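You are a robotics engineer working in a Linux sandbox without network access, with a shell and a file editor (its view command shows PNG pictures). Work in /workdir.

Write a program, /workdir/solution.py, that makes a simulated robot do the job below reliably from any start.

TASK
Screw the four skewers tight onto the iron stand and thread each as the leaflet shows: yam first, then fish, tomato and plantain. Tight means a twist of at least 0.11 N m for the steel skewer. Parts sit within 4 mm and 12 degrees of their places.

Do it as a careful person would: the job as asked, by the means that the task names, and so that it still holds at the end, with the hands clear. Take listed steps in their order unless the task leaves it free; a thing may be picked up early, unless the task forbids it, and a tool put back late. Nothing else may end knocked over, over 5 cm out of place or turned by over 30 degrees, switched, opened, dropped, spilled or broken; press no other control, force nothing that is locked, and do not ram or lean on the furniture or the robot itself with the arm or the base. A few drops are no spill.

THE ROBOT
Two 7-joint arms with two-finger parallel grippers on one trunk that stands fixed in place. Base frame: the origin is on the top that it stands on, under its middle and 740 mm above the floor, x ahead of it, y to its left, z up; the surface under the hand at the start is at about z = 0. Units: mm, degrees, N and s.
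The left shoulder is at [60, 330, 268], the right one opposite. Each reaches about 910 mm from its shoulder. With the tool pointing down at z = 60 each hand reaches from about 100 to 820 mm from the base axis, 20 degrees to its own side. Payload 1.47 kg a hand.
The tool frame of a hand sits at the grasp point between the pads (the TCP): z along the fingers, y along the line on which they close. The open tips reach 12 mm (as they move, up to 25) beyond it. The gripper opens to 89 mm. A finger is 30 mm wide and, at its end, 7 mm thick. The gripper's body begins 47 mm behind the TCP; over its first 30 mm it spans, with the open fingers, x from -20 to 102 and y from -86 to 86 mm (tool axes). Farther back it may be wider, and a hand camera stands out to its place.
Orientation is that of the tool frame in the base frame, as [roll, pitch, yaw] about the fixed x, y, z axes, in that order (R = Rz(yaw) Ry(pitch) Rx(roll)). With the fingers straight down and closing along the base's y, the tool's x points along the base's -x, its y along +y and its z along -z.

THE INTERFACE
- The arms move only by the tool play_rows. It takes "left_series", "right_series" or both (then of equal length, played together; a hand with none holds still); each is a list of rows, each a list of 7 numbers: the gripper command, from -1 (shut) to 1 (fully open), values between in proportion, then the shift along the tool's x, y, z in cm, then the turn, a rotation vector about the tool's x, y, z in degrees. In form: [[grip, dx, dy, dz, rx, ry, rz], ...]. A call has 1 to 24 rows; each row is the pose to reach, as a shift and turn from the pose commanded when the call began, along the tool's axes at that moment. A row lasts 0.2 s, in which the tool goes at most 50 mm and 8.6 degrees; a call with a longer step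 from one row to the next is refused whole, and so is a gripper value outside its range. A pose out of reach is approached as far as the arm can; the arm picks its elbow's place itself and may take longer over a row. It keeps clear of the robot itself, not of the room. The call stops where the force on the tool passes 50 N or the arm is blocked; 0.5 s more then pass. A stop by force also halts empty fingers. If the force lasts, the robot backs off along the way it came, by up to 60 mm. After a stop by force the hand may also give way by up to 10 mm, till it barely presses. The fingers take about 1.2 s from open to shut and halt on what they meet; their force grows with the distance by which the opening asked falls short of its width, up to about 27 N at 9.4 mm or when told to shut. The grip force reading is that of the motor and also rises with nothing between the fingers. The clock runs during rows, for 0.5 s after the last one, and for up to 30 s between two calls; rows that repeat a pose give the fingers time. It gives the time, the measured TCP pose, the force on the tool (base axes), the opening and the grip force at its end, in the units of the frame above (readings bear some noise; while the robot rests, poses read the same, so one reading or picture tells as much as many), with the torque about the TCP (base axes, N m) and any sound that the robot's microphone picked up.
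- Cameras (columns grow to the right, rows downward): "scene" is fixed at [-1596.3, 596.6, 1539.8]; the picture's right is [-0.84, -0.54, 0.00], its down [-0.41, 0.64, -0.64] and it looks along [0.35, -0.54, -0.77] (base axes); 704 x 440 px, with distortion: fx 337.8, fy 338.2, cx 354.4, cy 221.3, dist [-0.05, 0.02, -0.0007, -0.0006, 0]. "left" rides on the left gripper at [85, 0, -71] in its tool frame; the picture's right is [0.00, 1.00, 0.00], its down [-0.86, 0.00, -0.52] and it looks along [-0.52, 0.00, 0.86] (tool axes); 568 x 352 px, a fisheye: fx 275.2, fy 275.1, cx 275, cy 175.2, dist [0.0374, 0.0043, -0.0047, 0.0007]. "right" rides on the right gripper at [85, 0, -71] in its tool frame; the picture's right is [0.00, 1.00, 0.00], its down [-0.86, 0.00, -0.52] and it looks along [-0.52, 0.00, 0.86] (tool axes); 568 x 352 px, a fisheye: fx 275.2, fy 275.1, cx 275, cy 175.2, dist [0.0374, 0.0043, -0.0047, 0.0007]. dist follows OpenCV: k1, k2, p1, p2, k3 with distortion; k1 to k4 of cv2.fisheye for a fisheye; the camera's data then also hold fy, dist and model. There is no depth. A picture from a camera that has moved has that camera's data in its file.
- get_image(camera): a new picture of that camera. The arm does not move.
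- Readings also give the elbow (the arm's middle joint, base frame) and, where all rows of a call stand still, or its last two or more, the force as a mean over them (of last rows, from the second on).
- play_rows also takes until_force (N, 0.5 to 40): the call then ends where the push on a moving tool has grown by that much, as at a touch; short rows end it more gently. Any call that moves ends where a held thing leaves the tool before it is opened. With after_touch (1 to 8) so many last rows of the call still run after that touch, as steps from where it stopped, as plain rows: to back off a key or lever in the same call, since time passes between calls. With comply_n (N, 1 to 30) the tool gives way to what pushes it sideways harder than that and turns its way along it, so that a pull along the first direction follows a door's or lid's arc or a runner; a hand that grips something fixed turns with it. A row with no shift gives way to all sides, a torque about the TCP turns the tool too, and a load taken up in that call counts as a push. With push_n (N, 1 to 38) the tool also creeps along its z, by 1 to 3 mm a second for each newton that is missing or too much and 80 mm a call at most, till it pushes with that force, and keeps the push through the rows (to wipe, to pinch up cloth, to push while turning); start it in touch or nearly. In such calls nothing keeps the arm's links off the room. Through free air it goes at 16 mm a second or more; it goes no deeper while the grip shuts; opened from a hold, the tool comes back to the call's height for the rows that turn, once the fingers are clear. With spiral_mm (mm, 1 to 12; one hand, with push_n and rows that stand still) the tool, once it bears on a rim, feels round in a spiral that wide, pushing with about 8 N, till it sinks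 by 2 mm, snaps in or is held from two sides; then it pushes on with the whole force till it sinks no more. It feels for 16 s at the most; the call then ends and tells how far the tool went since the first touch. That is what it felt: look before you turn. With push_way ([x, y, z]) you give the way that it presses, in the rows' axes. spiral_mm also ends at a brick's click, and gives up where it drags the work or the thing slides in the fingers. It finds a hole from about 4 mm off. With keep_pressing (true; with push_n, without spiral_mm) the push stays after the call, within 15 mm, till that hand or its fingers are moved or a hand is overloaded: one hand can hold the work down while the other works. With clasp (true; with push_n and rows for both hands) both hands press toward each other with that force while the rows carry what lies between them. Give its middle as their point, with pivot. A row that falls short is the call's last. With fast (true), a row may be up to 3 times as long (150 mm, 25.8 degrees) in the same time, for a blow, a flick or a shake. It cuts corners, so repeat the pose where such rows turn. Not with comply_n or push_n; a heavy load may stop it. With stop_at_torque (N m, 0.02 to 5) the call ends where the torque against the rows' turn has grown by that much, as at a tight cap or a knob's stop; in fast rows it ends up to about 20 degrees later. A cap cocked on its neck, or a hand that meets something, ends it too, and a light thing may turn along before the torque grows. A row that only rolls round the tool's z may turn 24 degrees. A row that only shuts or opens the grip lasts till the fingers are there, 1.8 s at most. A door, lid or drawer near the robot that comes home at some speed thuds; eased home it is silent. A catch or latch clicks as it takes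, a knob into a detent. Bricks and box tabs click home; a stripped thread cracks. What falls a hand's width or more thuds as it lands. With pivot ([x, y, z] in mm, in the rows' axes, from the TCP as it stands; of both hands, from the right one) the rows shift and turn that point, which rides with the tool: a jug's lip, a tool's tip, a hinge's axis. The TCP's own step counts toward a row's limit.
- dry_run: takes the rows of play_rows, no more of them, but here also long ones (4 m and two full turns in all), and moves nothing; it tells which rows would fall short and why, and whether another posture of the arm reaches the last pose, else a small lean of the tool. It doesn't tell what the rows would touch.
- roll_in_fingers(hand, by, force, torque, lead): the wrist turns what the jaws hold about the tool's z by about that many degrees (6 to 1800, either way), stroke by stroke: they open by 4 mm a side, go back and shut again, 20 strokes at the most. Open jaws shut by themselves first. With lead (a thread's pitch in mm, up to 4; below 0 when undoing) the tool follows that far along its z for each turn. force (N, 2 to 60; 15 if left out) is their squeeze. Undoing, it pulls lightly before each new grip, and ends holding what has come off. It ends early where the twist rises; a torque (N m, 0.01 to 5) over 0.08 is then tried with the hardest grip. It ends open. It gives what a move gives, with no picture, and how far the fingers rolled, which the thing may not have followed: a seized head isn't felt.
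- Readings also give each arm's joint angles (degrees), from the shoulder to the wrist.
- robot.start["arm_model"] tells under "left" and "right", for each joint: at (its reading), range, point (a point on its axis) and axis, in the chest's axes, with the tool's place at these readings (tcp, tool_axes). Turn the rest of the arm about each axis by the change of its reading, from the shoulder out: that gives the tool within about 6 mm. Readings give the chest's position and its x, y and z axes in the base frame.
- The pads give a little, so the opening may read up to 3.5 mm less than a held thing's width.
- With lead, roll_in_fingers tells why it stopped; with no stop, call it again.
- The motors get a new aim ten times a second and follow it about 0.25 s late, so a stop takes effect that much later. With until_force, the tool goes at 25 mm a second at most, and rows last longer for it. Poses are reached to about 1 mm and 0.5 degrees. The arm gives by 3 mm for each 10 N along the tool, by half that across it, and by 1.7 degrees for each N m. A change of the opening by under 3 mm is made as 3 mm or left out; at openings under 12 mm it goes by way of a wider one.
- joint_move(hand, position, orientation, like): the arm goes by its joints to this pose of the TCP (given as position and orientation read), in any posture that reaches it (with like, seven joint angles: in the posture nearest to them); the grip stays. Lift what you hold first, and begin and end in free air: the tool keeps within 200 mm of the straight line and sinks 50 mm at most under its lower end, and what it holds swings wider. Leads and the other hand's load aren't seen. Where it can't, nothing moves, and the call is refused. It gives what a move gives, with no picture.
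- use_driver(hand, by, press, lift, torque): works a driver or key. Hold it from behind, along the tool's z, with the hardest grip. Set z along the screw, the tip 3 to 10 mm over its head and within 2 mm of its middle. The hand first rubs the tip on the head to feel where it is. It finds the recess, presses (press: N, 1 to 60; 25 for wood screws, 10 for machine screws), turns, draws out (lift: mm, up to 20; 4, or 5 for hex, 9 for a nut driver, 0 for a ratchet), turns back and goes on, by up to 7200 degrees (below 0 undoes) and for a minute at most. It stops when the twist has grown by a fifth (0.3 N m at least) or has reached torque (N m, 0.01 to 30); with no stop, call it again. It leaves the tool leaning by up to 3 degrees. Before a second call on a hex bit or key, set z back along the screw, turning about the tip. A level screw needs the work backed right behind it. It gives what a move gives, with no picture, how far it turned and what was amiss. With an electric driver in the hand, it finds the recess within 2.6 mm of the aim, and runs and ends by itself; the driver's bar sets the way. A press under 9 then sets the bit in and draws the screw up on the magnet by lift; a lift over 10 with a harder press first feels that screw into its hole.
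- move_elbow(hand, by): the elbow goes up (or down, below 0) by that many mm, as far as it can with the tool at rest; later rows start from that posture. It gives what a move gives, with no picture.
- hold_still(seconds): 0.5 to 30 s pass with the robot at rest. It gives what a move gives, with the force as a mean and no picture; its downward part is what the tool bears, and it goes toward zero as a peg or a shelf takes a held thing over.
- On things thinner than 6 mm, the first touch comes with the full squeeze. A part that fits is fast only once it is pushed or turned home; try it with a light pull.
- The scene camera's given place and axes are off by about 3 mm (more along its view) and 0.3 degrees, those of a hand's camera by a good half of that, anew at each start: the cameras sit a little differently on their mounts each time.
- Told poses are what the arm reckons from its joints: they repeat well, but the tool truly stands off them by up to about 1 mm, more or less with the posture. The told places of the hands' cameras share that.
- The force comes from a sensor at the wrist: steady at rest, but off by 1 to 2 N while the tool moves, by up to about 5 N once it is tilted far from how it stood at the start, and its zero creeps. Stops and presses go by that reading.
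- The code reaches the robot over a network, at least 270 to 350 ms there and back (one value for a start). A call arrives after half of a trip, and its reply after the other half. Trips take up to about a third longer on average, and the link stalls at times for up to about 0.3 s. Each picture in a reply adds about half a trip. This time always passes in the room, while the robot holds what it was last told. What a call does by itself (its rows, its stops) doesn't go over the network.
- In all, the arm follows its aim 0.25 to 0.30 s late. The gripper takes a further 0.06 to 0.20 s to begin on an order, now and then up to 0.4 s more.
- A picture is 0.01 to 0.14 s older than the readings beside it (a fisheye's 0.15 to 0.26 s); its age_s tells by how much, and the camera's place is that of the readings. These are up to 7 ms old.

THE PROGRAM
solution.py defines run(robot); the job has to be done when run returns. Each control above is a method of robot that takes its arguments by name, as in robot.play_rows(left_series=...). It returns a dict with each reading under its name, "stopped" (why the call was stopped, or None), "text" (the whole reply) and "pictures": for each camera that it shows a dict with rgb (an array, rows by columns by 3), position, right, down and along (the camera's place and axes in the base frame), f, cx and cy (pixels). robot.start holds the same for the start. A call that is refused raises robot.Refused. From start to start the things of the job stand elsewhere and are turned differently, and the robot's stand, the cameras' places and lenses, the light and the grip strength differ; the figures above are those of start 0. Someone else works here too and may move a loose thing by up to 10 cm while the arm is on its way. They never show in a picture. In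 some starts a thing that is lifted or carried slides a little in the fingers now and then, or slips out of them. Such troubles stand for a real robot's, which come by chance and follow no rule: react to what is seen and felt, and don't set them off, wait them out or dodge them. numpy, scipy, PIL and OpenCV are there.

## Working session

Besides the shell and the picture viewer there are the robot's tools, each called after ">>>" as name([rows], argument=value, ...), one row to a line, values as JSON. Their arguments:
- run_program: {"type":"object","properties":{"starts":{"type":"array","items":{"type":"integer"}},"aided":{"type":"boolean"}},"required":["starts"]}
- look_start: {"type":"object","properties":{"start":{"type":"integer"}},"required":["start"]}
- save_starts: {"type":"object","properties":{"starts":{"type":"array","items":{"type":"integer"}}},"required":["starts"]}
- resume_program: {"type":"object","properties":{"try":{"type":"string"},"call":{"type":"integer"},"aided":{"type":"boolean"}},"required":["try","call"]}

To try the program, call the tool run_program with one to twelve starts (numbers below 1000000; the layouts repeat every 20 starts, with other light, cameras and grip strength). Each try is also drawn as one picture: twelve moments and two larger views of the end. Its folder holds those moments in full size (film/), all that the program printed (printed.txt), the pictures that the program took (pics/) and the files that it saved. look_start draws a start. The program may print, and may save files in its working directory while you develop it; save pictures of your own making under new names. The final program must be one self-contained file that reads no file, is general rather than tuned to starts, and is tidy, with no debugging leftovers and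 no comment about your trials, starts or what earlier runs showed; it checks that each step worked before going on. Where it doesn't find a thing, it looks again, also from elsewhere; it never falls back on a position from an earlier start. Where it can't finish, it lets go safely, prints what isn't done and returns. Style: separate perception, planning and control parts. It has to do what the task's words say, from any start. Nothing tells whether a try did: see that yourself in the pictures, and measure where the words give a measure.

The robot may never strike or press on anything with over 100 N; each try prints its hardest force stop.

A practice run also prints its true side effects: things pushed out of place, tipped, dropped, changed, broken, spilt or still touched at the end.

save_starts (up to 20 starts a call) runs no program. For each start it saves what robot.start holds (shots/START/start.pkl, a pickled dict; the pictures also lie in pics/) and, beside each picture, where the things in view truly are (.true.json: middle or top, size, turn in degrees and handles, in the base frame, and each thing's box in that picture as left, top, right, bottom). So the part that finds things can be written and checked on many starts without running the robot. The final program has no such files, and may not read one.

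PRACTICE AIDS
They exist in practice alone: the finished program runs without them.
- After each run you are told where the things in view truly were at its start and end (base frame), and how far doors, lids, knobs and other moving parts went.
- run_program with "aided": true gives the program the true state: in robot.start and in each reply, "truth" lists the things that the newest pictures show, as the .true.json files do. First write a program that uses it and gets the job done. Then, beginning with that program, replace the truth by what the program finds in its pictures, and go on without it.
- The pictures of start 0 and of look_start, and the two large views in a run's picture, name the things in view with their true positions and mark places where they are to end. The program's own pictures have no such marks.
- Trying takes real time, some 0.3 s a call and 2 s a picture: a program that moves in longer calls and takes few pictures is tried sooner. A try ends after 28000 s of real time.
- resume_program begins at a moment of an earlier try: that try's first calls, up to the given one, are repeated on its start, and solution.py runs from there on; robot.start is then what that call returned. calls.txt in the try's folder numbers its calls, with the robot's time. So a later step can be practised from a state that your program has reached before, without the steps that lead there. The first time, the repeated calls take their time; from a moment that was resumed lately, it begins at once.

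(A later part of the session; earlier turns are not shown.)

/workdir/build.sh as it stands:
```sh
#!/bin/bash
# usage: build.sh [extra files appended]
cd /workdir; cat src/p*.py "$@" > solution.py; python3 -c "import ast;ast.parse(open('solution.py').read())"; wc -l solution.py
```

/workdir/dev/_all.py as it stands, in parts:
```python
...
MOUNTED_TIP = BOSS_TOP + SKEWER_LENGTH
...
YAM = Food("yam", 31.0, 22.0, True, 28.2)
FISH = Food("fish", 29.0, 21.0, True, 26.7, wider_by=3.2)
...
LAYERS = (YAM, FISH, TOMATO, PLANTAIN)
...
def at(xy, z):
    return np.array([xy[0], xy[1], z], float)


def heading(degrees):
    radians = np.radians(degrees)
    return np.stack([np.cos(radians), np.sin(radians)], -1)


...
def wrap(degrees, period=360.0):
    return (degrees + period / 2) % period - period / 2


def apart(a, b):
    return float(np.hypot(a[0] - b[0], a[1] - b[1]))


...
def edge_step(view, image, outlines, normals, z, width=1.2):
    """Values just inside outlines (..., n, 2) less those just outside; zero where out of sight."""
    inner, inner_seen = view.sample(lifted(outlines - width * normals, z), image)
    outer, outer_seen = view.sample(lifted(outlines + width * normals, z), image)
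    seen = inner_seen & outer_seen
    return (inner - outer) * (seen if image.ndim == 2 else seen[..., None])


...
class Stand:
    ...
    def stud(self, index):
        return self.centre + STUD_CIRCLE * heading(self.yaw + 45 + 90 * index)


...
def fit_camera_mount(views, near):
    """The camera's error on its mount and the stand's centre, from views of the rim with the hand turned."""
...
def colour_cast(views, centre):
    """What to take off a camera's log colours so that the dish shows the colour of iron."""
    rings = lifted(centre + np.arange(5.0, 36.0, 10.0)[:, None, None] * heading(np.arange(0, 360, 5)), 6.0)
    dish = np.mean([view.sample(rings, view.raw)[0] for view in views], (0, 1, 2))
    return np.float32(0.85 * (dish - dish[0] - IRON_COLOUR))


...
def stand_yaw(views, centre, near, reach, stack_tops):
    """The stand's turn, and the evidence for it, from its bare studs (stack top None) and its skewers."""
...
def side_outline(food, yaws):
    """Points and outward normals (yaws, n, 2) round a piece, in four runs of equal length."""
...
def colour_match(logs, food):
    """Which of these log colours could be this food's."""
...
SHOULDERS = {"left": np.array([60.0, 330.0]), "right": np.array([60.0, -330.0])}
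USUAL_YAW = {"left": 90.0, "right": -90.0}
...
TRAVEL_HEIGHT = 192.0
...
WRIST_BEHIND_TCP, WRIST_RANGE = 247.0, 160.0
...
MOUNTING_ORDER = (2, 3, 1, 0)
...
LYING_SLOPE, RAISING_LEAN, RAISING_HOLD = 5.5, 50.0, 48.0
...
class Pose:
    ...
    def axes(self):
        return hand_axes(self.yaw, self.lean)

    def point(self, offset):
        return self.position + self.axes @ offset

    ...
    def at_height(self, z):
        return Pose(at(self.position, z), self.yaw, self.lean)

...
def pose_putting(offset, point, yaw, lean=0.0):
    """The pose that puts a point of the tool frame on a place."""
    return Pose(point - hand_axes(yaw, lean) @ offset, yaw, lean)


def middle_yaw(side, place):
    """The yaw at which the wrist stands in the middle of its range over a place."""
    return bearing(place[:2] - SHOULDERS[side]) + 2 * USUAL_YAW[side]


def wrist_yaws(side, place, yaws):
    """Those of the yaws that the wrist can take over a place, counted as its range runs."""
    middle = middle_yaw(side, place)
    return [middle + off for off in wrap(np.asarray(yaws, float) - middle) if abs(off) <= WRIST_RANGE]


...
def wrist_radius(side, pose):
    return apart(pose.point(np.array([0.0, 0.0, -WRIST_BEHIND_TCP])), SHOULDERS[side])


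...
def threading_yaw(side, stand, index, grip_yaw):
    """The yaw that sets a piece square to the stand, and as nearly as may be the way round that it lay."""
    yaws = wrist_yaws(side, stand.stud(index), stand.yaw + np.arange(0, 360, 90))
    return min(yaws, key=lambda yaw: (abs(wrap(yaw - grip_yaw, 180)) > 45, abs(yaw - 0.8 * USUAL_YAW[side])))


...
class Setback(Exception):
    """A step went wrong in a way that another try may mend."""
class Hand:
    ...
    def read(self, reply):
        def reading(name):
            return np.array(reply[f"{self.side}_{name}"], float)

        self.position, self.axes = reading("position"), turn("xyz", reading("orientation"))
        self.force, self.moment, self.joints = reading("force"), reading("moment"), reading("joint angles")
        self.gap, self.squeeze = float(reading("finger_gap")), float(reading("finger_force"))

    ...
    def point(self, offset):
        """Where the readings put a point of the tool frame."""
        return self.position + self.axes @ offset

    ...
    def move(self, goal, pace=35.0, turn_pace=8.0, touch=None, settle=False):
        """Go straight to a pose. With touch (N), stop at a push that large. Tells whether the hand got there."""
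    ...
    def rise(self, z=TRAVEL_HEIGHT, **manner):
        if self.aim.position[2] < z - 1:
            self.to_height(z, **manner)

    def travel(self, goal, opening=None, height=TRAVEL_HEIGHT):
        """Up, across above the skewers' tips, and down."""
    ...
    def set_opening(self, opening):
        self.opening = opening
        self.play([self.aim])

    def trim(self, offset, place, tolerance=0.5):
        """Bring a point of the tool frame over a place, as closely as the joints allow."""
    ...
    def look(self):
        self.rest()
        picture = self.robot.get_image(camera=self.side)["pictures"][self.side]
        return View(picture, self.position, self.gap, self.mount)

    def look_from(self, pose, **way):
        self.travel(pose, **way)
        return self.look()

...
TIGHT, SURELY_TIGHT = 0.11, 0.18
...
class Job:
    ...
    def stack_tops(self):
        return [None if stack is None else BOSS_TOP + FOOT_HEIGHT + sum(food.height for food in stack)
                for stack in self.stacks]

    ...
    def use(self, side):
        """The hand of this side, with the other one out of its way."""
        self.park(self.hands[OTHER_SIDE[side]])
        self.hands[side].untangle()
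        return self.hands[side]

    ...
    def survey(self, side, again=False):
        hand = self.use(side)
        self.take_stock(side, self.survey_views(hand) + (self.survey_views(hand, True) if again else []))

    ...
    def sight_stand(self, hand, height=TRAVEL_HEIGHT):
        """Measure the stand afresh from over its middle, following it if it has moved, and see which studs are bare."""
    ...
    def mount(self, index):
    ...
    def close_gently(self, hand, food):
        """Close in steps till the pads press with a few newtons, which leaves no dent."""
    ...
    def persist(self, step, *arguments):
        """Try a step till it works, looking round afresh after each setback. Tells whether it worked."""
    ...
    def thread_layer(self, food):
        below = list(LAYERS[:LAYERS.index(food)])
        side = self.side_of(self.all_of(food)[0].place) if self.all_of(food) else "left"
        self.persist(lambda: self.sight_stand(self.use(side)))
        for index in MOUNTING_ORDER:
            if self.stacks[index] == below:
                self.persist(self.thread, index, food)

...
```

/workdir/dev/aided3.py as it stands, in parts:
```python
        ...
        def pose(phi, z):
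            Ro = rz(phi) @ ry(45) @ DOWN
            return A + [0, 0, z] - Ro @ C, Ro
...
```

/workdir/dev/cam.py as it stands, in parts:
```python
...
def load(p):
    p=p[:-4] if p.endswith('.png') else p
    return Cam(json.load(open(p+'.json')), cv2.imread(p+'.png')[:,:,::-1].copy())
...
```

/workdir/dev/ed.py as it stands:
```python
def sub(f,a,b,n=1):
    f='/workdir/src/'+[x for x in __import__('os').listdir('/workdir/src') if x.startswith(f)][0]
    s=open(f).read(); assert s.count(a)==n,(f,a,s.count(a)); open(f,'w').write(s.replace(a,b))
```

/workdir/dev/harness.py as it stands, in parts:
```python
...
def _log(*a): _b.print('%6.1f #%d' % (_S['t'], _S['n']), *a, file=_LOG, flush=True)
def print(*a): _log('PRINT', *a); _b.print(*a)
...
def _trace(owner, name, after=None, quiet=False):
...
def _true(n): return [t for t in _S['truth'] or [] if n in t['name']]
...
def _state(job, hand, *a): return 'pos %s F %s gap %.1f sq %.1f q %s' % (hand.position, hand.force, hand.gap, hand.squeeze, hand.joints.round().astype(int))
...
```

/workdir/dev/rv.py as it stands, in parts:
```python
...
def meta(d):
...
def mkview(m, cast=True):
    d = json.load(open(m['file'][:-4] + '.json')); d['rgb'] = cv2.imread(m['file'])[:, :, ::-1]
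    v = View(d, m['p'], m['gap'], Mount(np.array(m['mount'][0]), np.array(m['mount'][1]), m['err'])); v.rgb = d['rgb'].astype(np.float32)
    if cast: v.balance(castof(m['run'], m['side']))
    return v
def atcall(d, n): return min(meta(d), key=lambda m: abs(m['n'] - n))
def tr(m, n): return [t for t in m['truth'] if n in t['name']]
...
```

```bash
cd /workdir/dev; cat > t49.py <<'EOF'
from rv import *
L=[]
for s in range(1000,1020):
    d=json.load(open('/workdir/shots/%d/pics/000_scene.true.json'%s)); T=d if isinstance(d,list) else d['things']
    t=[t for t in T if 'stand' in t['name']]
    if t: L.append(Stand(np.array(t[0]['centre'][:2]),wrap(t[0]['yaw'],90)))
lean,off,dz=-16,(-10,0,16),4; top=54
for n,st in enumerate(L):
    o='%2d %s %3.0f'%(n,st.centre,st.yaw)
    for i in range(4):
        o+=' |'
        for side in SHOULDERS:
            for yaw in wrist_yaws(side,st.stud(i),[st.yaw+(-90 if i<2 else 90)]):
                P=pose_putting(np.array(off,float),at(st.stud(i),top-11+dz),yaw,lean)
                o+=' %s%.0f/%+.0f'%(side[0],wrist_radius(side,P),yaw-middle_yaw(side,st.stud(i)))
    print(o)
EOF
python3 t49.py
```

```text
 0 [ 247. -154.]   6 | l418/+159 r368/+51 | r322/+40 | l629/-10 r169/-125 | l646/-18 r246/-116
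 1 [ 351. -168.]   0 | l501/+144 r435/+59 | l454/+151 r379/+51 | l668/-25 r255/-116 | l701/-32 r332/-110
 2 [ 306. -188.]   3 | l483/+152 r384/+60 | l447/+160 r329/+52 | l675/-18 r214/-113 | l700/-24 r292/-107
 3 [ 302. -120.]  -1 | l434/+145 r435/+48 | l387/+153 r390/+38 | l605/-24 r220/-131 | l636/-31 r292/-122
 4 [ 306. -184.]  -7 | l499/+142 r397/+51 | l448/+149 r350/+41 | l658/-27 r195/-126 | l693/-34 r271/-117
 5 [ 324. -194.]   9 | l489/+157 r386/+68 | r324/+62 | l694/-13 r245/-103 | l714/-20 r322/-100
 6 [ 298. -204.]   0 | l497/+151 r371/+59 | l458/+158 r317/+50 | l685/-19 r199/-114 | l711/-26 r277/-107
 7 [ 267. -183.] -13 | l487/+139 r374/+42 | l433/+146 r337/+30 | l638/-29 r147/-139 | l676/-36 r219/-126
 8 [ 309. -191.]  -6 | l504/+143 r394/+53 | l455/+150 r345/+44 | l667/-26 r199/-123 | l702/-33 r275/-115
 9 [248. -93.]   7 | l366/+157 r419/+45 | r377/+35 | l572/-11 r199/-134 | l590/-20 r270/-124
10 [ 286. -172.]   3 | l459/+153 r382/+56 | r331/+47 | l654/-16 r197/-119 | l677/-23 r274/-111
11 [ 365. -196.]   6 | l520/+151 r420/+69 | l482/+158 r356/+63 | l708/-19 r279/-103 | l734/-26 r357/-100
12 [ 265. -154.]  -4 | l445/+147 r387/+45 | l401/+155 r347/+34 | l622/-21 r168/-135 | l651/-29 r241/-123
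13 [ 363. -196.]   8 | l516/+153 r415/+70 | r351/+65 | l709/-17 r281/-100 | l734/-24 r359/-98
14 [ 361. -190.]  -4 | l532/+141 r433/+59 | l480/+147 r378/+52 | l687/-29 r255/-116 | l724/-35 r332/-110
15 [ 326. -195.]   5 | l497/+153 r392/+65 | r332/+58 | l691/-17 r238/-107 | l715/-24 r316/-103
16 [ 304. -191.]   8 | l477/+158 r375/+65 | r316/+57 | l683/-12 r223/-106 | l702/-19 r300/-102
17 [ 349. -187.]   4 | l507/+150 r416/+64 | l467/+157 r356/+58 | l691/-20 r259/-108 | l719/-27 r337/-104
18 [ 316. -180.]  -2 | l492/+146 r403/+56 | l446/+153 r351/+47 | l665/-24 r215/-120 | l696/-30 r292/-113
19 [ 306. -198.]  -7 | l510/+143 r388/+53 | l460/+149 r340/+43 | l672/-27 r193/-123 | l706/-33 r270/-115
```

```bash
cd /workdir; cat > /tmp/e.py <<'EOF'
from ed import sub
sub('p3', '''    return float(np.mean(colour_match(logs, food) & (logs[:, 0] > dish + 0.5)))
''', '''    return float(np.mean(colour_match(logs, food) & (logs[:, 0] > dish + 0.5)))


def turn_on_skewer(view, food, stud, top):
    """The turn of a square piece on a skewer, from the three edges of its top that border on the dark dish."""
    yaws = np.arange(-45.0, 45.0)
    points, normals = side_outline(food, yaws)
    far = normals @ (view.place[:2] - stud) < 0.5 * apart(view.place, stud)
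    steps = np.stack([far * edge_step(view, view.grey, stud + points + slack * normals, normals, top - 3, 1.3)
                      for slack in np.arange(-3, 3.1, 0.5)])
    scores = steps.reshape(len(steps), len(yaws), 4, -1).mean(3).max(0).sum(1)
    return float(yaws[np.argmax(ndimage.gaussian_filter1d(scores, 2.0, mode="wrap"))])
''')
EOF
cd dev; PYTHONPATH=. python3 /tmp/e.py; cat > t50.py <<'EOF'
from rv import *
import pickle
D=pickle.load(open('/tmp/sq.pkl','rb')); R={}
for m,n,c,y,sy in D:
    v=mkview(m); food={'yam':YAM,'fish':FISH}[n]; top={'yam':54,'fish':75}[n]
    R.setdefault(n,[]).append((wrap(turn_on_skewer(v,food,m['p'][:2],top)-sy,90),wrap(y-sy,90)))
for k,e in R.items():
    a=np.array(e); e=a[:,0]-a[:,1]; print(k,len(e),'mean %.1f sd %.1f'%(e.mean(),e.std()),np.percentile(e,[0,2,50,98,100]),'trigger',np.mean(abs(a[:,0])>7),'worst missed',abs(a[abs(a[:,0])<=7,1]).max())
    print([tuple(x) for x in a[abs(a[:,1])>=9].astype(int)])
EOF
python3 t50.py
```

```text
yam 157 mean 0.4 sd 1.3 [-3. -2.  0.  3.  4.] trigger 0.1910828025477707 worst missed 9.0
[(10, 11), (-13, -13), (12, 12), (10, 9), (10, 9), (11, 9), (10, 9), (12, 15), (10, 9), (-9, -9), (9, 9), (-7, -9), (9, 9), (9, 10), (11, 10), (10, 9)]
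fish 152 mean -0.7 sd 2.3 [-8.   -5.   -1.    4.98  5.  ] trigger 0.07894736842105263 worst missed 10.0
[(14, 15), (6, 10), (15, 15), (-11, -11)]
```

```bash
cd /workdir; cat > /tmp/e.py <<'EOF'
from ed import sub
sub('p4', '''LYING_SLOPE, RAISING_LEAN, RAISING_HOLD = 5.5, 50.0, 48.0
''', '''LYING_SLOPE, RAISING_LEAN, RAISING_HOLD = 5.5, 50.0, 48.0

TURNING_LEAN, TURNING_HOLD = -16.0, np.array([-10.0, 0.0, 16.0])
''')
sub('p4', '''def rod_grip_pose(side, skewer, posts):''', '''def turning_pose(side, stand, index, top, spin=0.0):
    """The pads round a square piece on its skewer. The hand leans off the tip, with its camera over a tray."""
    stud = stand.stud(index)
    middle = middle_yaw(side, stud)
    yaw = middle + wrap(stand.yaw + (-90 if index < 2 else 90) - middle)
    return pose_putting(TURNING_HOLD, at(stud, top - 7), yaw + spin, TURNING_LEAN)


def ease(side, pose):
    """How far a low pose lies within the limits of an arm's reach and of its wrist."""
    radius, wound = wrist_radius(side, pose), abs(pose.yaw - middle_yaw(side, pose.position))
    return min(radius - 205, 700 - radius, 3 * (WRIST_RANGE - 10 - wound))


def rod_grip_pose(side, skewer, posts):''')
sub('p6', '''TIGHT, SURELY_TIGHT = 0.11, 0.18
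''', '''TIGHT, SURELY_TIGHT = 0.11, 0.18
ASKEW, SURELY_SQUARE = 12.0, 7.0
''')
sub('p6', '''        self.twists = [0.0] * 4
''', '''        self.twists = [0.0] * 4
        self.spins = {}
''')
sub('p6', '''        self.stacks[index].append(food)

''', '''        self.stacks[index].append(food)
        if food.square:
            self.sight_spin(hand, index)

    def sight_spin(self, hand, index):
        """Measure how far the square piece on top of a stack is turned from the sides of the stand."""
        stand, food = self.stands[hand.side], self.stacks[index][-1]
        yaw = threading_yaw(hand.side, stand, index, hand.aim.yaw)
        view = hand.look_from(Pose(at(stand.stud(index), TRAVEL_HEIGHT), yaw))
        spin = wrap(turn_on_skewer(view, food, stand.stud(index), self.stack_tops()[index]) - stand.yaw, 90)
        self.spins[index, food] = spin
        return spin

    def turn_back(self, hand, index, spin):
        """Take the top piece of a stack as it sits, and turn it square to the stand."""
        food, top = self.stacks[index][-1], self.stack_tops()[index]
        start, end = (turning_pose(hand.side, self.stands[hand.side], index, top, turned) for turned in (spin, 0.0))
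        opening = food.width + food.wider_by + 8
        hand.travel(start.at_height(MOUNTED_TIP + 35), opening=opening)
        if not hand.move(start, pace=5, touch=4.0):
            raise Setback(f"the hand met something on its way down to the threaded {food.name}")
        hand.trim(TURNING_HOLD, self.stands[hand.side].stud(index), 0.7)
        self.close_gently(hand, food)
        hand.move(Pose(hand.aim.position + end.position - start.position, end.yaw, end.lean), turn_pace=3, settle=True)
        hand.set_opening(opening)
        hand.rise(pace=20)

    def square_up(self, index):
        """Turn back a square piece that has spun on its way down the rod."""
        top = self.stack_tops()[index]
        hand = self.use(max(SHOULDERS, key=lambda side: ease(side, turning_pose(side, self.stands[side], index, top))))
        self.sight_stand(hand)
        spin = self.sight_spin(hand, index)
        for _ in range(3):
            if abs(spin) < SURELY_SQUARE:
                return
            self.turn_back(hand, index, spin)
            spin = self.sight_spin(hand, index)

''')
sub('p6', '''                self.persist(self.thread, index, food)
''', '''                self.persist(self.thread, index, food)
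        for index in MOUNTING_ORDER:
            if abs(self.spins.get((index, food), 0.0)) > SURELY_SQUARE:
                self.persist(self.square_up, index)
''')
sub('p6', '''            if len(stack) < len(LAYERS):
''', '''            for food in stack:
                if abs(self.spins.get((index, food), 0.0)) > ASKEW:
                    yield f"the {food.name} on skewer {number} sits askew"
            if len(stack) < len(LAYERS):
''')
EOF
cd dev; PYTHONPATH=. python3 /tmp/e.py; cd ..; cat >> dev/harness.py <<'EOF'
def _spin(job, hand, index):
    st = job.stands[hand.side]; s = _true('stand')
    T = [t for t in _S['truth'] or [] if apart(t['centre'], st.stud(index)) < 8 and t['name'][:3] in ('yam', 'fis')]
    return 'true ' + ' '.join('%s %.0f' % (t['name'][:4], wrap(t['yaw'] - (s[0]['yaw'] if s else st.yaw), 90)) for t in T)
_trace(Job, 'sight_spin', _spin)
_trace(Job, 'turn_back', _state)
_cg = Job.close_gently
def _cg2(job, hand, food):
    _cg(job, hand, food)
    if _S['ctx'][-1:] == ['turn_back']: _log('closed', _state(job, hand))
Job.close_gently = _cg2
EOF
awk 'length>120' src/*.py; grep -n "resume\|def run" dev/*.py | head
```

```text
dev/_all.py:1671:def run(robot):
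dev/aided1.py:2:def run(robot):
dev/aided2.py:2:def run(robot):
dev/aided3.py:2:def run(robot):
dev/data.py:3:def run_data(d):
dev/explore1.py:1:def run(robot):
dev/explore10.py:2:def run(robot):
dev/explore2.py:2:def run(robot):
dev/explore3.py:2:def run(robot):
dev/explore4.py:5:def run(robot):
```

```bash
cd /workdir; cat > /tmp/e.py <<'EOF'
from ed import sub
sub('p6', '''        self.stacks[index].append(food)
        if food.square:
            self.sight_spin(hand, index)
''', '''        self.stacks[index].append(food)
''')
sub('p6', '''            if self.stacks[index] == below:
                self.persist(self.thread, index, food)
''', '''            if self.stacks[index] == below and self.persist(self.thread, index, food) and food.square:
                self.persist(lambda: self.sight_spin(self.use(side), index))
''')
EOF
cd dev; PYTHONPATH=. python3 /tmp/e.py; cd ..; cat > dev/sq1.py <<'EOF'
def _work(job):
    job.twists = [0.2] * 4; job.stacks = [[YAM] for _ in range(4)]
    for h in job.hands.values(): h.rise()
    c = np.array(_true('stand')[0]['centre'][:2]) if _true('stand') else np.array([306., -198.])
    for side in ('left', 'right'):
        hand = job.use(side)
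        views = [hand.look_from(Pose(at(c, z), yaw), height=z) for z, yaw in ((260, USUAL_YAW[side]), (190, 1.94 * USUAL_YAW[side]), (190, USUAL_YAW[side]), (190, 0.))]
        hand.mount.error, c = fit_camera_mount(views, c)
        job.stands[side] = Stand(c, stand_yaw(views, c, 0., 45., job.stack_tops())[0])
    for index, d in zip((3, 1, 0, 2), (14, -14, 12, -13)):
        top = job.stack_tops()[index]
        hand = job.use(max(SHOULDERS, key=lambda side: ease(side, turning_pose(side, job.stands[side], index, top))))
        job.sight_stand(hand)
        spin = job.sight_spin(hand, index)
        st = job.stands[hand.side]; tp = turning_pose
        globals()['turning_pose'] = lambda s, st, i, t, sp=0.0: tp(s, st, i, t, sp + 1e-9 if sp else d)
        job.turn_back(hand, index, spin)
        globals()['turning_pose'] = tp
        job.square_up(index)
Job.work = _work
EOF
./build.sh dev/harness.py dev/sq1.py; grep "sits_on_skewer (left, 0, yam" runs/060_start547/log.txt
```

```text
1841 solution.py
 733.2 #366 sits_on_skewer (left, 0, yam) -> True 
```

>>> resume_program(try="060_start547", call=366, aided=true)

```text
start 547: the program crashed; ended at 734 s after 0 calls; force stops 0; side effects: none; picture: runs/061_start547/film.png
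truly, at the start (base frame, mm): iron skewer stand middle [267.0, -183.0, 13.0], turned 77.0 degrees; yam chunk middle [209.0, 152.0, 15.0], turned -90.0 degrees; fish chunk middle [196.0, -357.0, 15.0], turned -91.0 degrees; cherry tomato middle [195.0, -423.0, 17.0], turned -91.0 degrees; plantain chunk middle [273.0, 152.0, 14.0], turned -90.0 degrees; yam chunk middle [209.0, 94.0, 15.0], turned -90.0 degrees; fish chunk middle [254.0, -358.0, 15.0], turned -91.0 degrees; cherry tomato middle [252.0, -424.0, 17.0], turned -91.0 degrees; plantain chunk middle [273.0, 94.0, 14.0], turned -90.0 degrees; yam chunk middle [209.0, 36.0, 15.0], turned -90.0 degrees; fish chunk middle [312.0, -359.0, 15.0], turned -91.0 degrees; cherry tomato middle [310.0, -425.0, 17.0], turned -91.0 degrees; plantain chunk middle [273.0, 36.0, 14.0], turned -90.0 degrees; yam chunk middle [209.0, -22.0, 15.0], turned -90.0 degrees; fish chunk middle [370.0, -360.0, 15.0], turned -91.0 degrees; cherry tomato middle [368.0, -426.0, 17.0], turned -91.0 degrees
truly, at the end (base frame, mm): iron skewer stand middle [267.0, -182.0, 13.0], turned 76.0 degrees; yam chunk middle [238.0, -136.0, 43.0], turned -103.0 degrees; fish chunk middle [196.0, -357.0, 15.0], turned -91.0 degrees; cherry tomato middle [195.0, -423.0, 17.0], turned -91.0 degrees; plantain chunk middle [271.0, 153.0, 14.0], turned -90.0 degrees; yam chunk middle [295.0, -229.0, 43.0], turned -97.0 degrees; fish chunk middle [254.0, -358.0, 15.0], turned -91.0 degrees; cherry tomato middle [252.0, -424.0, 17.0], turned -91.0 degrees; plantain chunk middle [271.0, 95.0, 14.0], turned -90.0 degrees; yam chunk middle [219.0, -210.0, 43.0], turned -103.0 degrees; fish chunk middle [312.0, -359.0, 15.0], turned -91.0 degrees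; cherry tomato middle [310.0, -425.0, 17.0], turned -91.0 degrees; plantain chunk middle [272.0, 37.0, 14.0], turned -90.0 degrees; yam chunk middle [314.0, -154.0, 43.0], turned -112.0 degrees; fish chunk middle [370.0, -360.0, 15.0], turned -91.0 degrees; cherry tomato middle [368.0, -426.0, 17.0], turned -91.0 degrees
Traceback (most recent call last):
  File "solution.py", line 1801, in run
    try: _run(_Robot(robot))
         ~~~~^^^^^^^^^^^^^^^
  File "solution.py", line 1731, in run
    job = Job(robot)
  File "solution.py", line 1064, in __init__
    self.hands = {side: Hand(robot, side) for side in SHOULDERS}
                        ~~~~^^^^^^^^^^^^^
  File "solution.py", line 871, in __init__
    picture = robot.start["pictures"][side]
              ~~~~~~~~~~~~~~~~~~~~~~~^^^^^^
KeyError: 'right'
```

```bash
cd /workdir; cat >> dev/sq1.py <<'EOF'
_run2 = _run
def _run(r):
    r.start = dict(r.start); r.start['pictures'] = {s: r.r.get_image(camera=s)['pictures'][s] for s in ('left', 'right')}
    _run2(r)
EOF
sed -i 's/np.array(\[306., -198.\])/np.array([267., -182.])/' dev/sq1.py; ./build.sh dev/harness.py dev/sq1.py
```

```text
1845 solution.py
```

>>> resume_program(try="060_start547", call=366, aided=true)

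```text
start 547: the program ran to its end; ended at 1037 s after 151 calls; force stops 0; side effects: none; picture: runs/062_start547/film.png
truly, at the start (base frame, mm): iron skewer stand middle [267.0, -183.0, 13.0], turned 77.0 degrees; yam chunk middle [209.0, 152.0, 15.0], turned -90.0 degrees; fish chunk middle [196.0, -357.0, 15.0], turned -91.0 degrees; cherry tomato middle [195.0, -423.0, 17.0], turned -91.0 degrees; plantain chunk middle [273.0, 152.0, 14.0], turned -90.0 degrees; yam chunk middle [209.0, 94.0, 15.0], turned -90.0 degrees; fish chunk middle [254.0, -358.0, 15.0], turned -91.0 degrees; cherry tomato middle [252.0, -424.0, 17.0], turned -91.0 degrees; plantain chunk middle [273.0, 94.0, 14.0], turned -90.0 degrees; yam chunk middle [209.0, 36.0, 15.0], turned -90.0 degrees; fish chunk middle [312.0, -359.0, 15.0], turned -91.0 degrees; cherry tomato middle [310.0, -425.0, 17.0], turned -91.0 degrees; plantain chunk middle [273.0, 36.0, 14.0], turned -90.0 degrees; yam chunk middle [209.0, -22.0, 15.0], turned -90.0 degrees; fish chunk middle [370.0, -360.0, 15.0], turned -91.0 degrees; cherry tomato middle [368.0, -426.0, 17.0], turned -91.0 degrees
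truly, at the end (base frame, mm): iron skewer stand middle [267.0, -182.0, 13.0], turned 76.0 degrees; yam chunk middle [238.0, -135.0, 43.0], turned -105.0 degrees; fish chunk middle [196.0, -357.0, 15.0], turned -91.0 degrees; cherry tomato middle [195.0, -423.0, 17.0], turned -91.0 degrees; plantain chunk middle [271.0, 153.0, 14.0], turned -90.0 degrees; yam chunk middle [296.0, -229.0, 43.0], turned -103.0 degrees; fish chunk middle [254.0, -358.0, 15.0], turned -91.0 degrees; cherry tomato middle [252.0, -424.0, 17.0], turned -91.0 degrees; plantain chunk middle [271.0, 95.0, 14.0], turned -90.0 degrees; yam chunk middle [220.0, -210.0, 43.0], turned -107.0 degrees; fish chunk middle [312.0, -359.0, 15.0], turned -91.0 degrees; cherry tomato middle [310.0, -425.0, 17.0], turned -91.0 degrees; plantain chunk middle [272.0, 37.0, 14.0], turned -90.0 degrees; yam chunk middle [314.0, -154.0, 43.0], turned -104.0 degrees; fish chunk middle [370.0, -360.0, 15.0], turned -91.0 degrees; cherry tomato middle [368.0, -426.0, 17.0], turned -91.0 degrees
Not done: skewer 1 lacks fish, tomato, plantain; skewer 2 lacks fish, tomato, plantain; skewer 3 lacks fish, tomato, plantain; skewer 4 lacks fish, tomato, plantain.
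```

```bash
cd /workdir; cut -c1-170 runs/062_start547/log.txt
```

```text
 789.2 #25 sight_stand (left) -> None [ 266.8 -182.2] -13.75 err [-0.2 -0.2] 0.2
 791.6 #27 sight_spin (left, 3) -> 7.75 true yam  7
 804.3 #32 closed pos [ 294.1 -242.8   59.4] F [-0.4 -0.7  0.4] gap 29.7 sq 6.3 q [ 69  53   2  64  -9  78 -22]
 810.3 #35 turn_back (left, 3, 7.75) -> None pos [ 294.5 -242.8  190.8] F [-0.4 -0.8 -0.1] gap 38.5 sq 0.1 q [ 69  51   2  46  -7  98 -19]
 817.5 #39 sight_stand (left) -> None [ 266.8 -182. ] -13.75 err [-0.2 -0. ] 0.2
 819.8 #41 sight_spin (left, 3) -> 12.75 true yam  14
 831.8 #46 closed pos [ 295.1 -242.6   59.5] F [-0.1 -0.6  0.5] gap 29.9 sq 6.0 q [ 69  54   2  63  -8  78 -18]
 838.1 #49 turn_back (left, 3, 12.75) -> None pos [ 291.1 -242.3  191.1] F [-0.3 -0.7 -0.3] gap 38.5 sq 0.0 q [ 69  46   5  54 -12  93 -31]
 840.1 #51 sight_spin (left, 3) -> 2.75 true yam  1
 854.1 #57 sight_stand (right) -> None [ 266.5 -182. ] -13.75 err [-0.5  0. ] 0.2
 856.4 #59 sight_spin (right, 1) -> -1.25 true yam  1
 870.0 #65 closed pos [ 241.8 -121.3   60.2] F [-0.7 -0.1  0.5] gap 29.9 sq 5.5 q [ 16  -9  38 154  -1  47 -22]
 876.1 #68 turn_back (right, 1, -1.25) -> None pos [ 244.7 -121.8  192.4] F [0.4 0.  0. ] gap 38.7 sq 0.0 q [ 16 -26  32 143   9  76 -23]
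 884.0 #72 sight_stand (right) -> None [ 266.8 -182.2] -13.75 err [-0.2 -0.2] 0.2
 886.5 #74 sight_spin (right, 1) -> -12.25 true yam  -13
 898.8 #79 closed pos [ 244.3 -122.3   60.2] F [-0.2 -0.4  0.3] gap 29.9 sq 5.2 q [ 12  -8  40 154   2  48 -15]
 905.0 #82 turn_back (right, 1, -12.25) -> None pos [ 241.2 -121.9  192. ] F [-0.1 -0.5 -0.1] gap 38.7 sq 0.1 q [ 17 -29  33 144   7  74 -34]
 906.9 #84 sight_spin (right, 1) -> -1.25 true yam  -1
 914.9 #88 sight_stand (right) -> None [ 266.8 -182. ] -13.75 err [-0.2 -0. ] 0.2
 917.4 #90 sight_spin (right, 0) -> -6.25 true yam  -8
 929.8 #95 closed pos [ 318.1 -140.5   59.8] F [ 0.  -0.4  0.1] gap 29.9 sq 6.0 q [ 10   0  30 147 -11  48 -21]
 936.1 #98 turn_back (right, 0, -6.25) -> None pos [ 313.4 -139.8  192.1] F [-0.5 -0.7  0.1] gap 38.7 sq 0.0 q [ 13 -21  29 141  -2  68 -48]
 943.3 #102 sight_stand (right) -> None [ 266.5 -182. ] -13.75 err [-0.5 -0. ] 0.2
 945.7 #104 sight_spin (right, 0) -> 11.75 true yam  11
 959.4 #110 closed pos [ 314.3 -139.8   59.6] F [-0.7 -0.3  0.5] gap 29.9 sq 5.1 q [  9  -2  34 150 -14  44 -34]
 965.1 #113 turn_back (right, 0, 11.75) -> None pos [ 316.5 -140.3  192.5] F [-0.3 -0.6  0.2] gap 38.7 sq 0.0 q [  8 -19  32 138   0  71 -39]
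 967.0 #115 sight_spin (right, 0) -> 0.75 true yam  0
 980.9 #121 sight_stand (left) -> None [ 266.8 -182.1] -13.75 err [-0.2 -0.1] 0.2
 983.2 #123 sight_spin (left, 2) -> -1.25 true yam  1
 995.5 #128 closed pos [ 216.2 -223.8   59.2] F [-0.5 -1.1  0.2] gap 29.7 sq 6.0 q [ 83  43  -8  83  -3  69 -27]
1001.4 #131 turn_back (left, 2, -1.25) -> None pos [ 213.6 -222.   191.7] F [-0.2 -0.8 -0.1] gap 38.5 sq 0.1 q [ 82  33  -5  77  -8  83 -37]
1007.8 #135 sight_stand (left) -> None [ 266.9 -181.9] -13.75 err [-0.1  0.1] 0.2
1010.1 #137 sight_spin (left, 2) -> -9.25 true yam  -12
1022.5 #142 closed pos [ 214.4 -222.6   59.3] F [-0.7 -1.2  0.2] gap 29.9 sq 7.1 q [ 81  41  -4  85  -7  67 -32]
1028.4 #145 turn_back (left, 2, -9.25) -> None pos [ 216.1 -223.2  191.4] F [-0.1 -1.3 -0.1] gap 38.5 sq 0.0 q [ 81  35  -6  73  -4  86 -27]
1030.3 #147 sight_spin (left, 2) -> -3.25 true yam  -3
1036.9 #149 PRINT Not done: skewer 1 lacks fish, tomato, plantain; skewer 2 lacks fish, tomato, plantain; skewer 3 lacks fish, tomato, plantain; skewer 4 lacks fish, toma
1036.9 #149 END cpu 3
```

```bash
cd /workdir; cat > dev/miss1.py <<'EOF'
def _first(job):
    job.twists = [0.2] * 4; job.stacks = [[YAM] for _ in range(4)]
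    for h in job.hands.values(): h.rise()
    c = np.array([267., -182.])
    for side in ('left', 'right'):
        hand = job.use(side)
        views = [hand.look_from(Pose(at(c, z), yaw), height=z) for z, yaw in ((260, USUAL_YAW[side]), (190, 1.94 * USUAL_YAW[side]), (190, USUAL_YAW[side]), (190, 0.))]
        hand.mount.error, c = fit_camera_mount(views, c); hand.mount.cast = colour_cast(views, c)
        job.stands[side] = Stand(c, stand_yaw(views, c, 0., 45., job.stack_tops())[0])
    job.pale = {'left': YAM, 'right': FISH}
    for side in job.pale: job.survey(side)
    for food in LAYERS[1:]: job.thread_layer(food)
Job.work = _first
_rng = np.random.default_rng(SEED); _so_ = Job.slip_on; _lo = Job.lower_over_tip
def _slip(job, hand, index, food, underside):
    st = job.stands[hand.side]; keep = st.centre; e = _rng.uniform(3, 6) * heading(_rng.uniform(0, 360))
    _log('ERROR', food.name, e); st.centre = keep + e; _S['food'] = food
    try: _so_(job, hand, index, food, underside)
    finally: st.centre = keep
Job.slip_on = _slip
def _low(job, hand, *a):
    r = _lo(job, hand, *a); underside = a[-2]
    _S['ctx'].append('low'); hand.look(); _S['ctx'].pop()
    _META[-1].update(under=underside.tolist(), food=_S['food'].name, result=bool(r))
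    T = [t for t in _true(_S['food'].name) if apart(t['centre'], hand.position) < 25 and t['centre'][2] > hand.position[2] - 45]
    for t in T: _log('   piece off', hand.axes.T @ (np.array(t['centre']) - hand.position) - underside + [0, 0, _S['food'].height / 2], 'tilt', t['tilt'], 'depth %.1f' % (140 - hand.point(underside)[2]))
    return r
Job.lower_over_tip = _low
_run2 = _run
def _run(r):
    r.start = dict(r.start); r.start['pictures'] = {s: r.r.get_image(camera=s)['pictures'][s] for s in ('left', 'right')}
    _run2(r)
EOF
echo "SEED = 1" > /tmp/seed.py; ./build.sh dev/harness.py /tmp/seed.py dev/miss1.py
```

```text
1854 solution.py
```

>>> resume_program(try="060_start547", call=366, aided=true)

```text
start 547: the program ran to its end; ended at 2429 s after 1071 calls; force stops 0; side effects: none; picture: runs/063_start547/film.png
truly, at the start (base frame, mm): iron skewer stand middle [267.0, -183.0, 13.0], turned 77.0 degrees; yam chunk middle [209.0, 152.0, 15.0], turned -90.0 degrees; fish chunk middle [196.0, -357.0, 15.0], turned -91.0 degrees; cherry tomato middle [195.0, -423.0, 17.0], turned -91.0 degrees; plantain chunk middle [273.0, 152.0, 14.0], turned -90.0 degrees; yam chunk middle [209.0, 94.0, 15.0], turned -90.0 degrees; fish chunk middle [254.0, -358.0, 15.0], turned -91.0 degrees; cherry tomato middle [252.0, -424.0, 17.0], turned -91.0 degrees; plantain chunk middle [273.0, 94.0, 14.0], turned -90.0 degrees; yam chunk middle [209.0, 36.0, 15.0], turned -90.0 degrees; fish chunk middle [312.0, -359.0, 15.0], turned -91.0 degrees; cherry tomato middle [310.0, -425.0, 17.0], turned -91.0 degrees; plantain chunk middle [273.0, 36.0, 14.0], turned -90.0 degrees; yam chunk middle [209.0, -22.0, 15.0], turned -90.0 degrees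; fish chunk middle [370.0, -360.0, 15.0], turned -91.0 degrees; cherry tomato middle [368.0, -426.0, 17.0], turned -91.0 degrees
truly, at the end (base frame, mm): iron skewer stand middle [266.0, -182.0, 13.0], turned 76.0 degrees; yam chunk middle [238.0, -136.0, 43.0], turned -104.0 degrees; fish chunk middle [294.0, -230.0, 65.0], turned -97.0 degrees; cherry tomato middle [195.0, -423.0, 17.0], turned -91.0 degrees; plantain chunk middle [296.0, -124.0, 17.0], turned -151.0 degrees; yam chunk middle [294.0, -229.0, 43.0], turned -97.0 degrees; fish chunk middle [219.0, -210.0, 65.0], turned -103.0 degrees; cherry tomato middle [237.0, -136.0, 88.0], turned -104.0 degrees; plantain chunk middle [191.0, -94.0, 16.0], turned 16.0 degrees; yam chunk middle [219.0, -210.0, 43.0], turned -115.0 degrees; fish chunk middle [113.0, -209.0, 16.0], turned -22.0 degrees; cherry tomato middle [295.0, -230.0, 88.0], turned -69.0 degrees; plantain chunk middle [219.0, -211.0, 110.0], turned -101.0 degrees; yam chunk middle [314.0, -155.0, 43.0], turned -108.0 degrees; fish chunk middle [237.0, -136.0, 65.0], turned 169.0 degrees; cherry tomato middle [219.0, -211.0, 88.0], turned -115.0 degrees
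Setback: the fish doesn't show on its skewer.
Setback: the fish doesn't show on its skewer.
A part is no longer where it was seen; looking for it again.
A part is no longer where it was seen; looking for it again.
A part is no longer where it was seen; looking for it again.
Setback: no loose fish is in sight.
Setback: no loose fish is in sight.
Setback: no loose fish is in sight.
Setback: no loose fish is in sight.
Setback: no loose fish is in sight.
Setback: the fingers closed on no tomato.
Setback: the plantain doesn't show on its skewer.
Setback: the plantain doesn't show on its skewer.
Setback: no loose plantain is in sight.
Setback: no loose plantain is in sight.
Setback: no loose plantain is in sight.
Not done: skewer 3 lacks plantain; skewer 4 lacks fish, tomato, plantain.
```

```bash
cd /workdir; grep "ERROR\|lower_over\|piece off\|PRINT\|Trace" runs/063_start547/log.txt | sed 's/lower_over_tip (.*) ->//; s/ gap.*//' | cut -c8-120
```

```text
#48 ERROR fish [ 4.3 -1.4]
#62  False pos [ 224.8 -212.2  160.1] F [ 0.3  0.3 -0.3]
#64    piece off [-1.8  0.6 -9.6] tilt 3 depth 7.1
#79  True pos [ 227.4 -212.5  146.1] F [ 0.5  0.4 -0.3]
#81    piece off [ -2.6   0.2 -24.7] tilt 2 depth 21.2
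#87 PRINT Setback: the fish doesn't show on its skewer.
#113 ERROR fish [ 3.3 -1.1]
#126  False pos [ 222.4 -212.3  155. ] F [ 0.6  0.3 -0.3]
#128    piece off [  0.4   0.6 -12.5] tilt 3 depth 12.0
#143  True pos [ 225.3 -211.5  138.2] F [ 0.4  0.2 -0.4]
#145    piece off [  0.7   0.4 -32.1] tilt 9 depth 28.6
#151 PRINT Setback: the fish doesn't show on its skewer.
#168 PRINT A part is no longer where it was seen; looking for it again.
#178 PRINT A part is no longer where it was seen; looking for it again.
#210 ERROR fish [-3.5  1.8]
#224  False pos [ 218.8 -209.   152.8] F [ 0.9 -0.1 -0.5]
#226    piece off [-0.5  0.5 -0.7] tilt 4 depth 14.2
#238  True pos [ 218.7 -209.1   97.6] F [ 0.5  0.1 -0.3]
#240    piece off [-0.5  0.5  0.4] tilt 0 depth 69.1
#249 PRINT A part is no longer where it was seen; looking for it again.
#281 ERROR fish [-4.6  3. ]
#297  False pos [ 293.6 -227.5  159.9] F [ 0.5  0.5 -0.2]
#299    piece off [-0.1  0.7 -1.1] tilt 4 depth 7.6
#315  True pos [ 294.6 -228.5  134.9] F [ 0.4  0.4 -0.1]
#317    piece off [-1.1  0.8 -1. ] tilt 0 depth 32.5
#337 ERROR fish [4.6 0.8]
#347  True pos [ 242.5 -133.8   99.6] F [ 0.1 -0.6  2.5]
#349    piece off [ 4.4 -3.1 11.4] tilt 0 depth 74.1
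#386 PRINT Setback: no loose fish is in sight.
#428 PRINT Setback: no loose fish is in sight.
#470 PRINT Setback: no loose fish is in sight.
#513 PRINT Setback: no loose fish is in sight.
#557 PRINT Setback: no loose fish is in sight.
#601 ERROR tomato [-5.1 -1.2]
#616  False pos [ 216.8 -213.9  157.5] F [ 0.3 -0.2  0.2]
#618    piece off [ 2.7  0.5 -0.3] tilt 6 depth 9.8
#632  True pos [ 217.5 -213.8  104.1] F [ 0.3 -0.2  0. ]
#634    piece off [ 2.4 -0.3 -0.6] tilt 0 depth 63.1
#648 PRINT Setback: the fingers closed on no tomato.
#677 ERROR tomato [ 1.  -3.9]
#691  False pos [ 294.9 -232.3  154.6] F [-0.1  0.4  0.3]
#693    piece off [-1.1  0.5 -3. ] tilt 17 depth 12.5
#710  False pos [ 297.8 -232.4  152.9] F [ 0.1  0.2 -0.1]
#712    piece off [ -4.1   0.3 -13.7] tilt 35 depth 14.2
#727  True pos [ 293.5 -231.8  140.4] F [ 0.   0.1 -0.2]
#729    piece off [ -2.6   0.4 -19.2] tilt 28 depth 26.7
#745 ERROR tomato [-3.7  1.1]
#759  False pos [ 236.6 -134.5  151.3] F [ 0.4 -0.4  0.1]
#761    piece off [ 1.   0.3 -0.9] tilt 1 depth 16.4
#775  True pos [ 237.  -134.9  104.1] F [ 0.2 -0.1  0.3]
#777    piece off [ 0.5  1.  -0.2] tilt 0 depth 63.7
#797 ERROR plantain [-2.8  1.9]
#805  True pos [ 218.4 -209.8  129. ] F [-0.3 -0.8 -0.2]
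#807    piece off [1.1 0.3 0.1] tilt 2 depth 37.9
#822 ERROR plantain [-0.3  3.6]
#833  True pos [ 295.  -226.1  129.5] F [-0.8 -0.8  0.4]
#849 ERROR plantain [-1.   5.2]
#864  False pos [ 238.  -130.3  152.9] F [-1.1 -0.9  0.1]
#866    piece off [-7.6 -0.2  1.1] tilt 77 depth 13.9
#872  True pos [ 240.3 -130.7  134.3] F [-1.1 -0.6  1.9]
#874    piece off [-8.7  0.5  1.6] tilt 87 depth 32.4
#879 PRINT Setback: the plantain doesn't show on its skewer.
#903 ERROR plantain [ 4.4 -0.5]
#917  False pos [ 241.7 -137.3  158.2] F [-1.1 -1.   0.2]
#919    piece off [-1.2  0.  -8.6] tilt 6 depth 8.6
#934  True pos [ 245.7 -135.7  148.2] F [-0.8 -0.7  0.4]
#936    piece off [ -7.   -0.6 -17.6] tilt 36 depth 18.6
#941 PRINT Setback: the plantain doesn't show on its skewer.
#983 PRINT Setback: no loose plantain is in sight.
#1025 PRINT Setback: no loose plantain is in sight.
#1068 PRINT Setback: no loose plantain is in sight.
#1069 PRINT Not done: skewer 3 lacks plantain; skewer 4 lacks fish, tomato, plantain.
```

```bash
cd /workdir/dev; cat > t51.py <<'EOF'
from rv import *
import re
R={}
for d in sorted(glob.glob('/workdir/runs/0[456][089]_start*')):
    if '1035' in d: continue
    try: M=meta(d); log=open(d+'/log.txt').read().split('\n')
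    except Exception: continue
    low=[(int(re.search(r'#(\d+)',l)[1]),l) for l in log if 'lower_over_tip' in l]
    for m in M:
        if m['tag']!='carry_to_skewer': continue
        st=tr(m,'stand'); ps=[t for t in m['truth'] if apart(t['centre'],m['p'])<12 and t['centre'][2]>150 and 'steel' not in t['name']]
        if not ps or not st: continue
        t=ps[0]; S=Stand(np.array(st[0]['centre'][:2]),st[0]['yaw']); stud=min((S.stud(i) for i in range(4)),key=lambda s:apart(s,m['p']))
        e=m['R'].T@at(np.array(t['centre'][:2])-stud,0)
        nx=[(n,l) for n,l in low if n>m['n']]
        if not nx: continue
        R.setdefault(t['name'],[]).append((*e[:2],t['tilt'],nx[0][0]-m['n'],'False' in nx[0][1], float(re.search(r'pos \[(.*?)\]',nx[0][1])[1].split()[2])))
for k,a in R.items():
    a=np.array(a,float); r=np.hypot(a[:,0],a[:,1])
    print(k,len(a),'mean',a[:,:2].mean(0),'sd',a[:,:2].std(0),'r pct',np.percentile(r,[50,90,99,100]),'tilt',np.percentile(a[:,2],[50,90,100]),'calls>7 %.2f'%np.mean(a[:,3]>7))
    print('   long:',[tuple(np.round(x[:4],1)) for x in a[a[:,3]>9]])
EOF
python3 t51.py
```

```text
yam chunk 144 mean [-0.21 -0.05] sd [0.68 0.75] r pct [0.9  1.51 2.29 2.96] tilt [0. 0. 1.] calls>7 0.00
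   long: []
fish chunk 143 mean [ 0.05 -0.7 ] sd [0.71 0.87] r pct [1.05 2.04 3.12 3.73] tilt [0. 0. 1.] calls>7 0.00
   long: []
cherry tomato 143 mean [ 0.87 -0.62] sd [0.77 0.84] r pct [1.2  2.32 3.61 3.73] tilt [0. 0. 1.] calls>7 0.21
   long: [(1.6, -0.4, 0.0, 13.0), (1.2, -0.5, 1.0, 10.0), (1.9, -1.2, 1.0, 10.0), (2.4, -1.3, 0.0, 14.0), (-0.1, 0.5, 0.0, 10.0), (1.5, 0.2, 0.0, 13.0), (0.8, -0.8, 0.0, 11.0), (2.2, -1.1, 0.0, 14.0), (-0.1, -0.1, 0.0, 11.0), (-0.2, -0.9, 0.0, 14.0), (0.9, -0.1, 0.0, 10.0), (2.1, 0.9, 0.0, 10.0), (0.3, -1.5, 0.0, 10.0), (0.4, 0.1, 0.0, 12.0), (1.0, -0.6, 0.0, 10.0), (0.7, 0.7, 0.0, 12.0), (-0.1, -1.9, 0.0, 13.0), (2.3, -2.6, 0.0, 11.0), (2.5, -2.8, 0.0, 13.0), (1.9, 0.3, 0.0, 16.0), (2.1, 0.5, 0.0, 10.0)]
plantain chunk 107 mean [0.04 0.22] sd [0.92 1.53] r pct [1.32 2.76 3.89 6.3 ] tilt [0. 0. 1.] calls>7 0.11
   long: [(1.4, -1.9, 0.0, 13.0), (1.3, -1.7, 0.0, 13.0), (2.7, 1.4, 0.0, 13.0), (1.1, 0.2, 0.0, 13.0), (0.9, -1.2, 0.0, 12.0), (2.6, 1.8, 0.0, 15.0), (1.9, 6.0, 0.0, 14.0), (-0.0, -1.4, 0.0, 14.0)]
```

```bash
cd /workdir/dev; cat > t52.py <<'EOF'
from rv import *
import re
E={}; H={}
for d in sorted(glob.glob('/workdir/runs/0[456][089]_start*')):
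    if '1035' in d: continue
    try: M=meta(d); log=open(d+'/log.txt').read().split('\n')
    except Exception: continue
    layer=0
    for l in log:
        m=re.search(r'sits_on_skewer \(\w+, \d, (\w+)\) -> True',l)
        if m: layer=1+[f.name for f in LAYERS].index(m[1])
        m=re.search(r'sight_stand \((\w+).*err \[(.*?)\] (\S+)',l)
        if m: E.setdefault((layer,m[1]),[]).append((*map(float,m[2].split()),float(m[3]),d[-13:]))
        m=re.search(r'#(\d+) hole_in_hand \((\w+), (\w+)@.*-> \[(.*?)\]',l)
        if m:
            k=atcall(d,int(m[1])); ps=[t for t in tr(k,m[3]) if apart(t['centre'],k['p'])<8]
            if ps: H.setdefault(m[3],[]).append(float(m[4].split()[0])-(k['R'].T@(np.array(ps[0]['centre'])-k['p']))[0])
for k,e in sorted(E.items()):
    a=np.array([x[:3] for x in e]); print(k,len(a),'mean',a.mean(0),'sd',a.std(0),'max',abs(a).max(0),[(x[3],x[2]) for x in e if abs(x[2])>1.6])
for k,e in H.items(): print(k,len(e),'hole x err mean %.2f sd %.2f'%(np.mean(e),np.std(e)))
EOF
python3 t52.py
```

```text
(0, 'left') 201 mean [ 0.01 -0.07 -0.  ] sd [0.56 0.51 0.33] max [2.  1.5 1.2] []
(0, 'right') 2 mean [ 0.05 -0.05  0.5 ] sd [0.05 0.05 0.  ] max [0.1 0.1 0.5] []
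(1, 'right') 36 mean [-0.17 -0.06 -0.12] sd [0.66 0.6  0.36] max [1.7 1.8 0.8] []
(2, 'right') 36 mean [-0.1  -0.11  0.01] sd [0.7  0.59 0.36] max [1.7 1.7 1. ] []
(3, 'left') 36 mean [ 0.06 -0.06  0.19] sd [0.6  0.49 1.04] max [2.  1.3 4. ] [('/049_start536', 2.0), ('058_start1022', 2.8), ('058_start1075', -1.8), ('059_start1150', 4.0)]
(4, 'left') 1 mean [ 0.2 -0.1 -0.5] sd [0. 0. 0.] max [0.2 0.1 0.5] []
yam 145 hole x err mean -0.05 sd 0.65
fish 143 hole x err mean -0.02 sd 0.51
tomato 143 hole x err mean -0.86 sd 0.56
plantain 120 hole x err mean -0.24 sd 0.57
```

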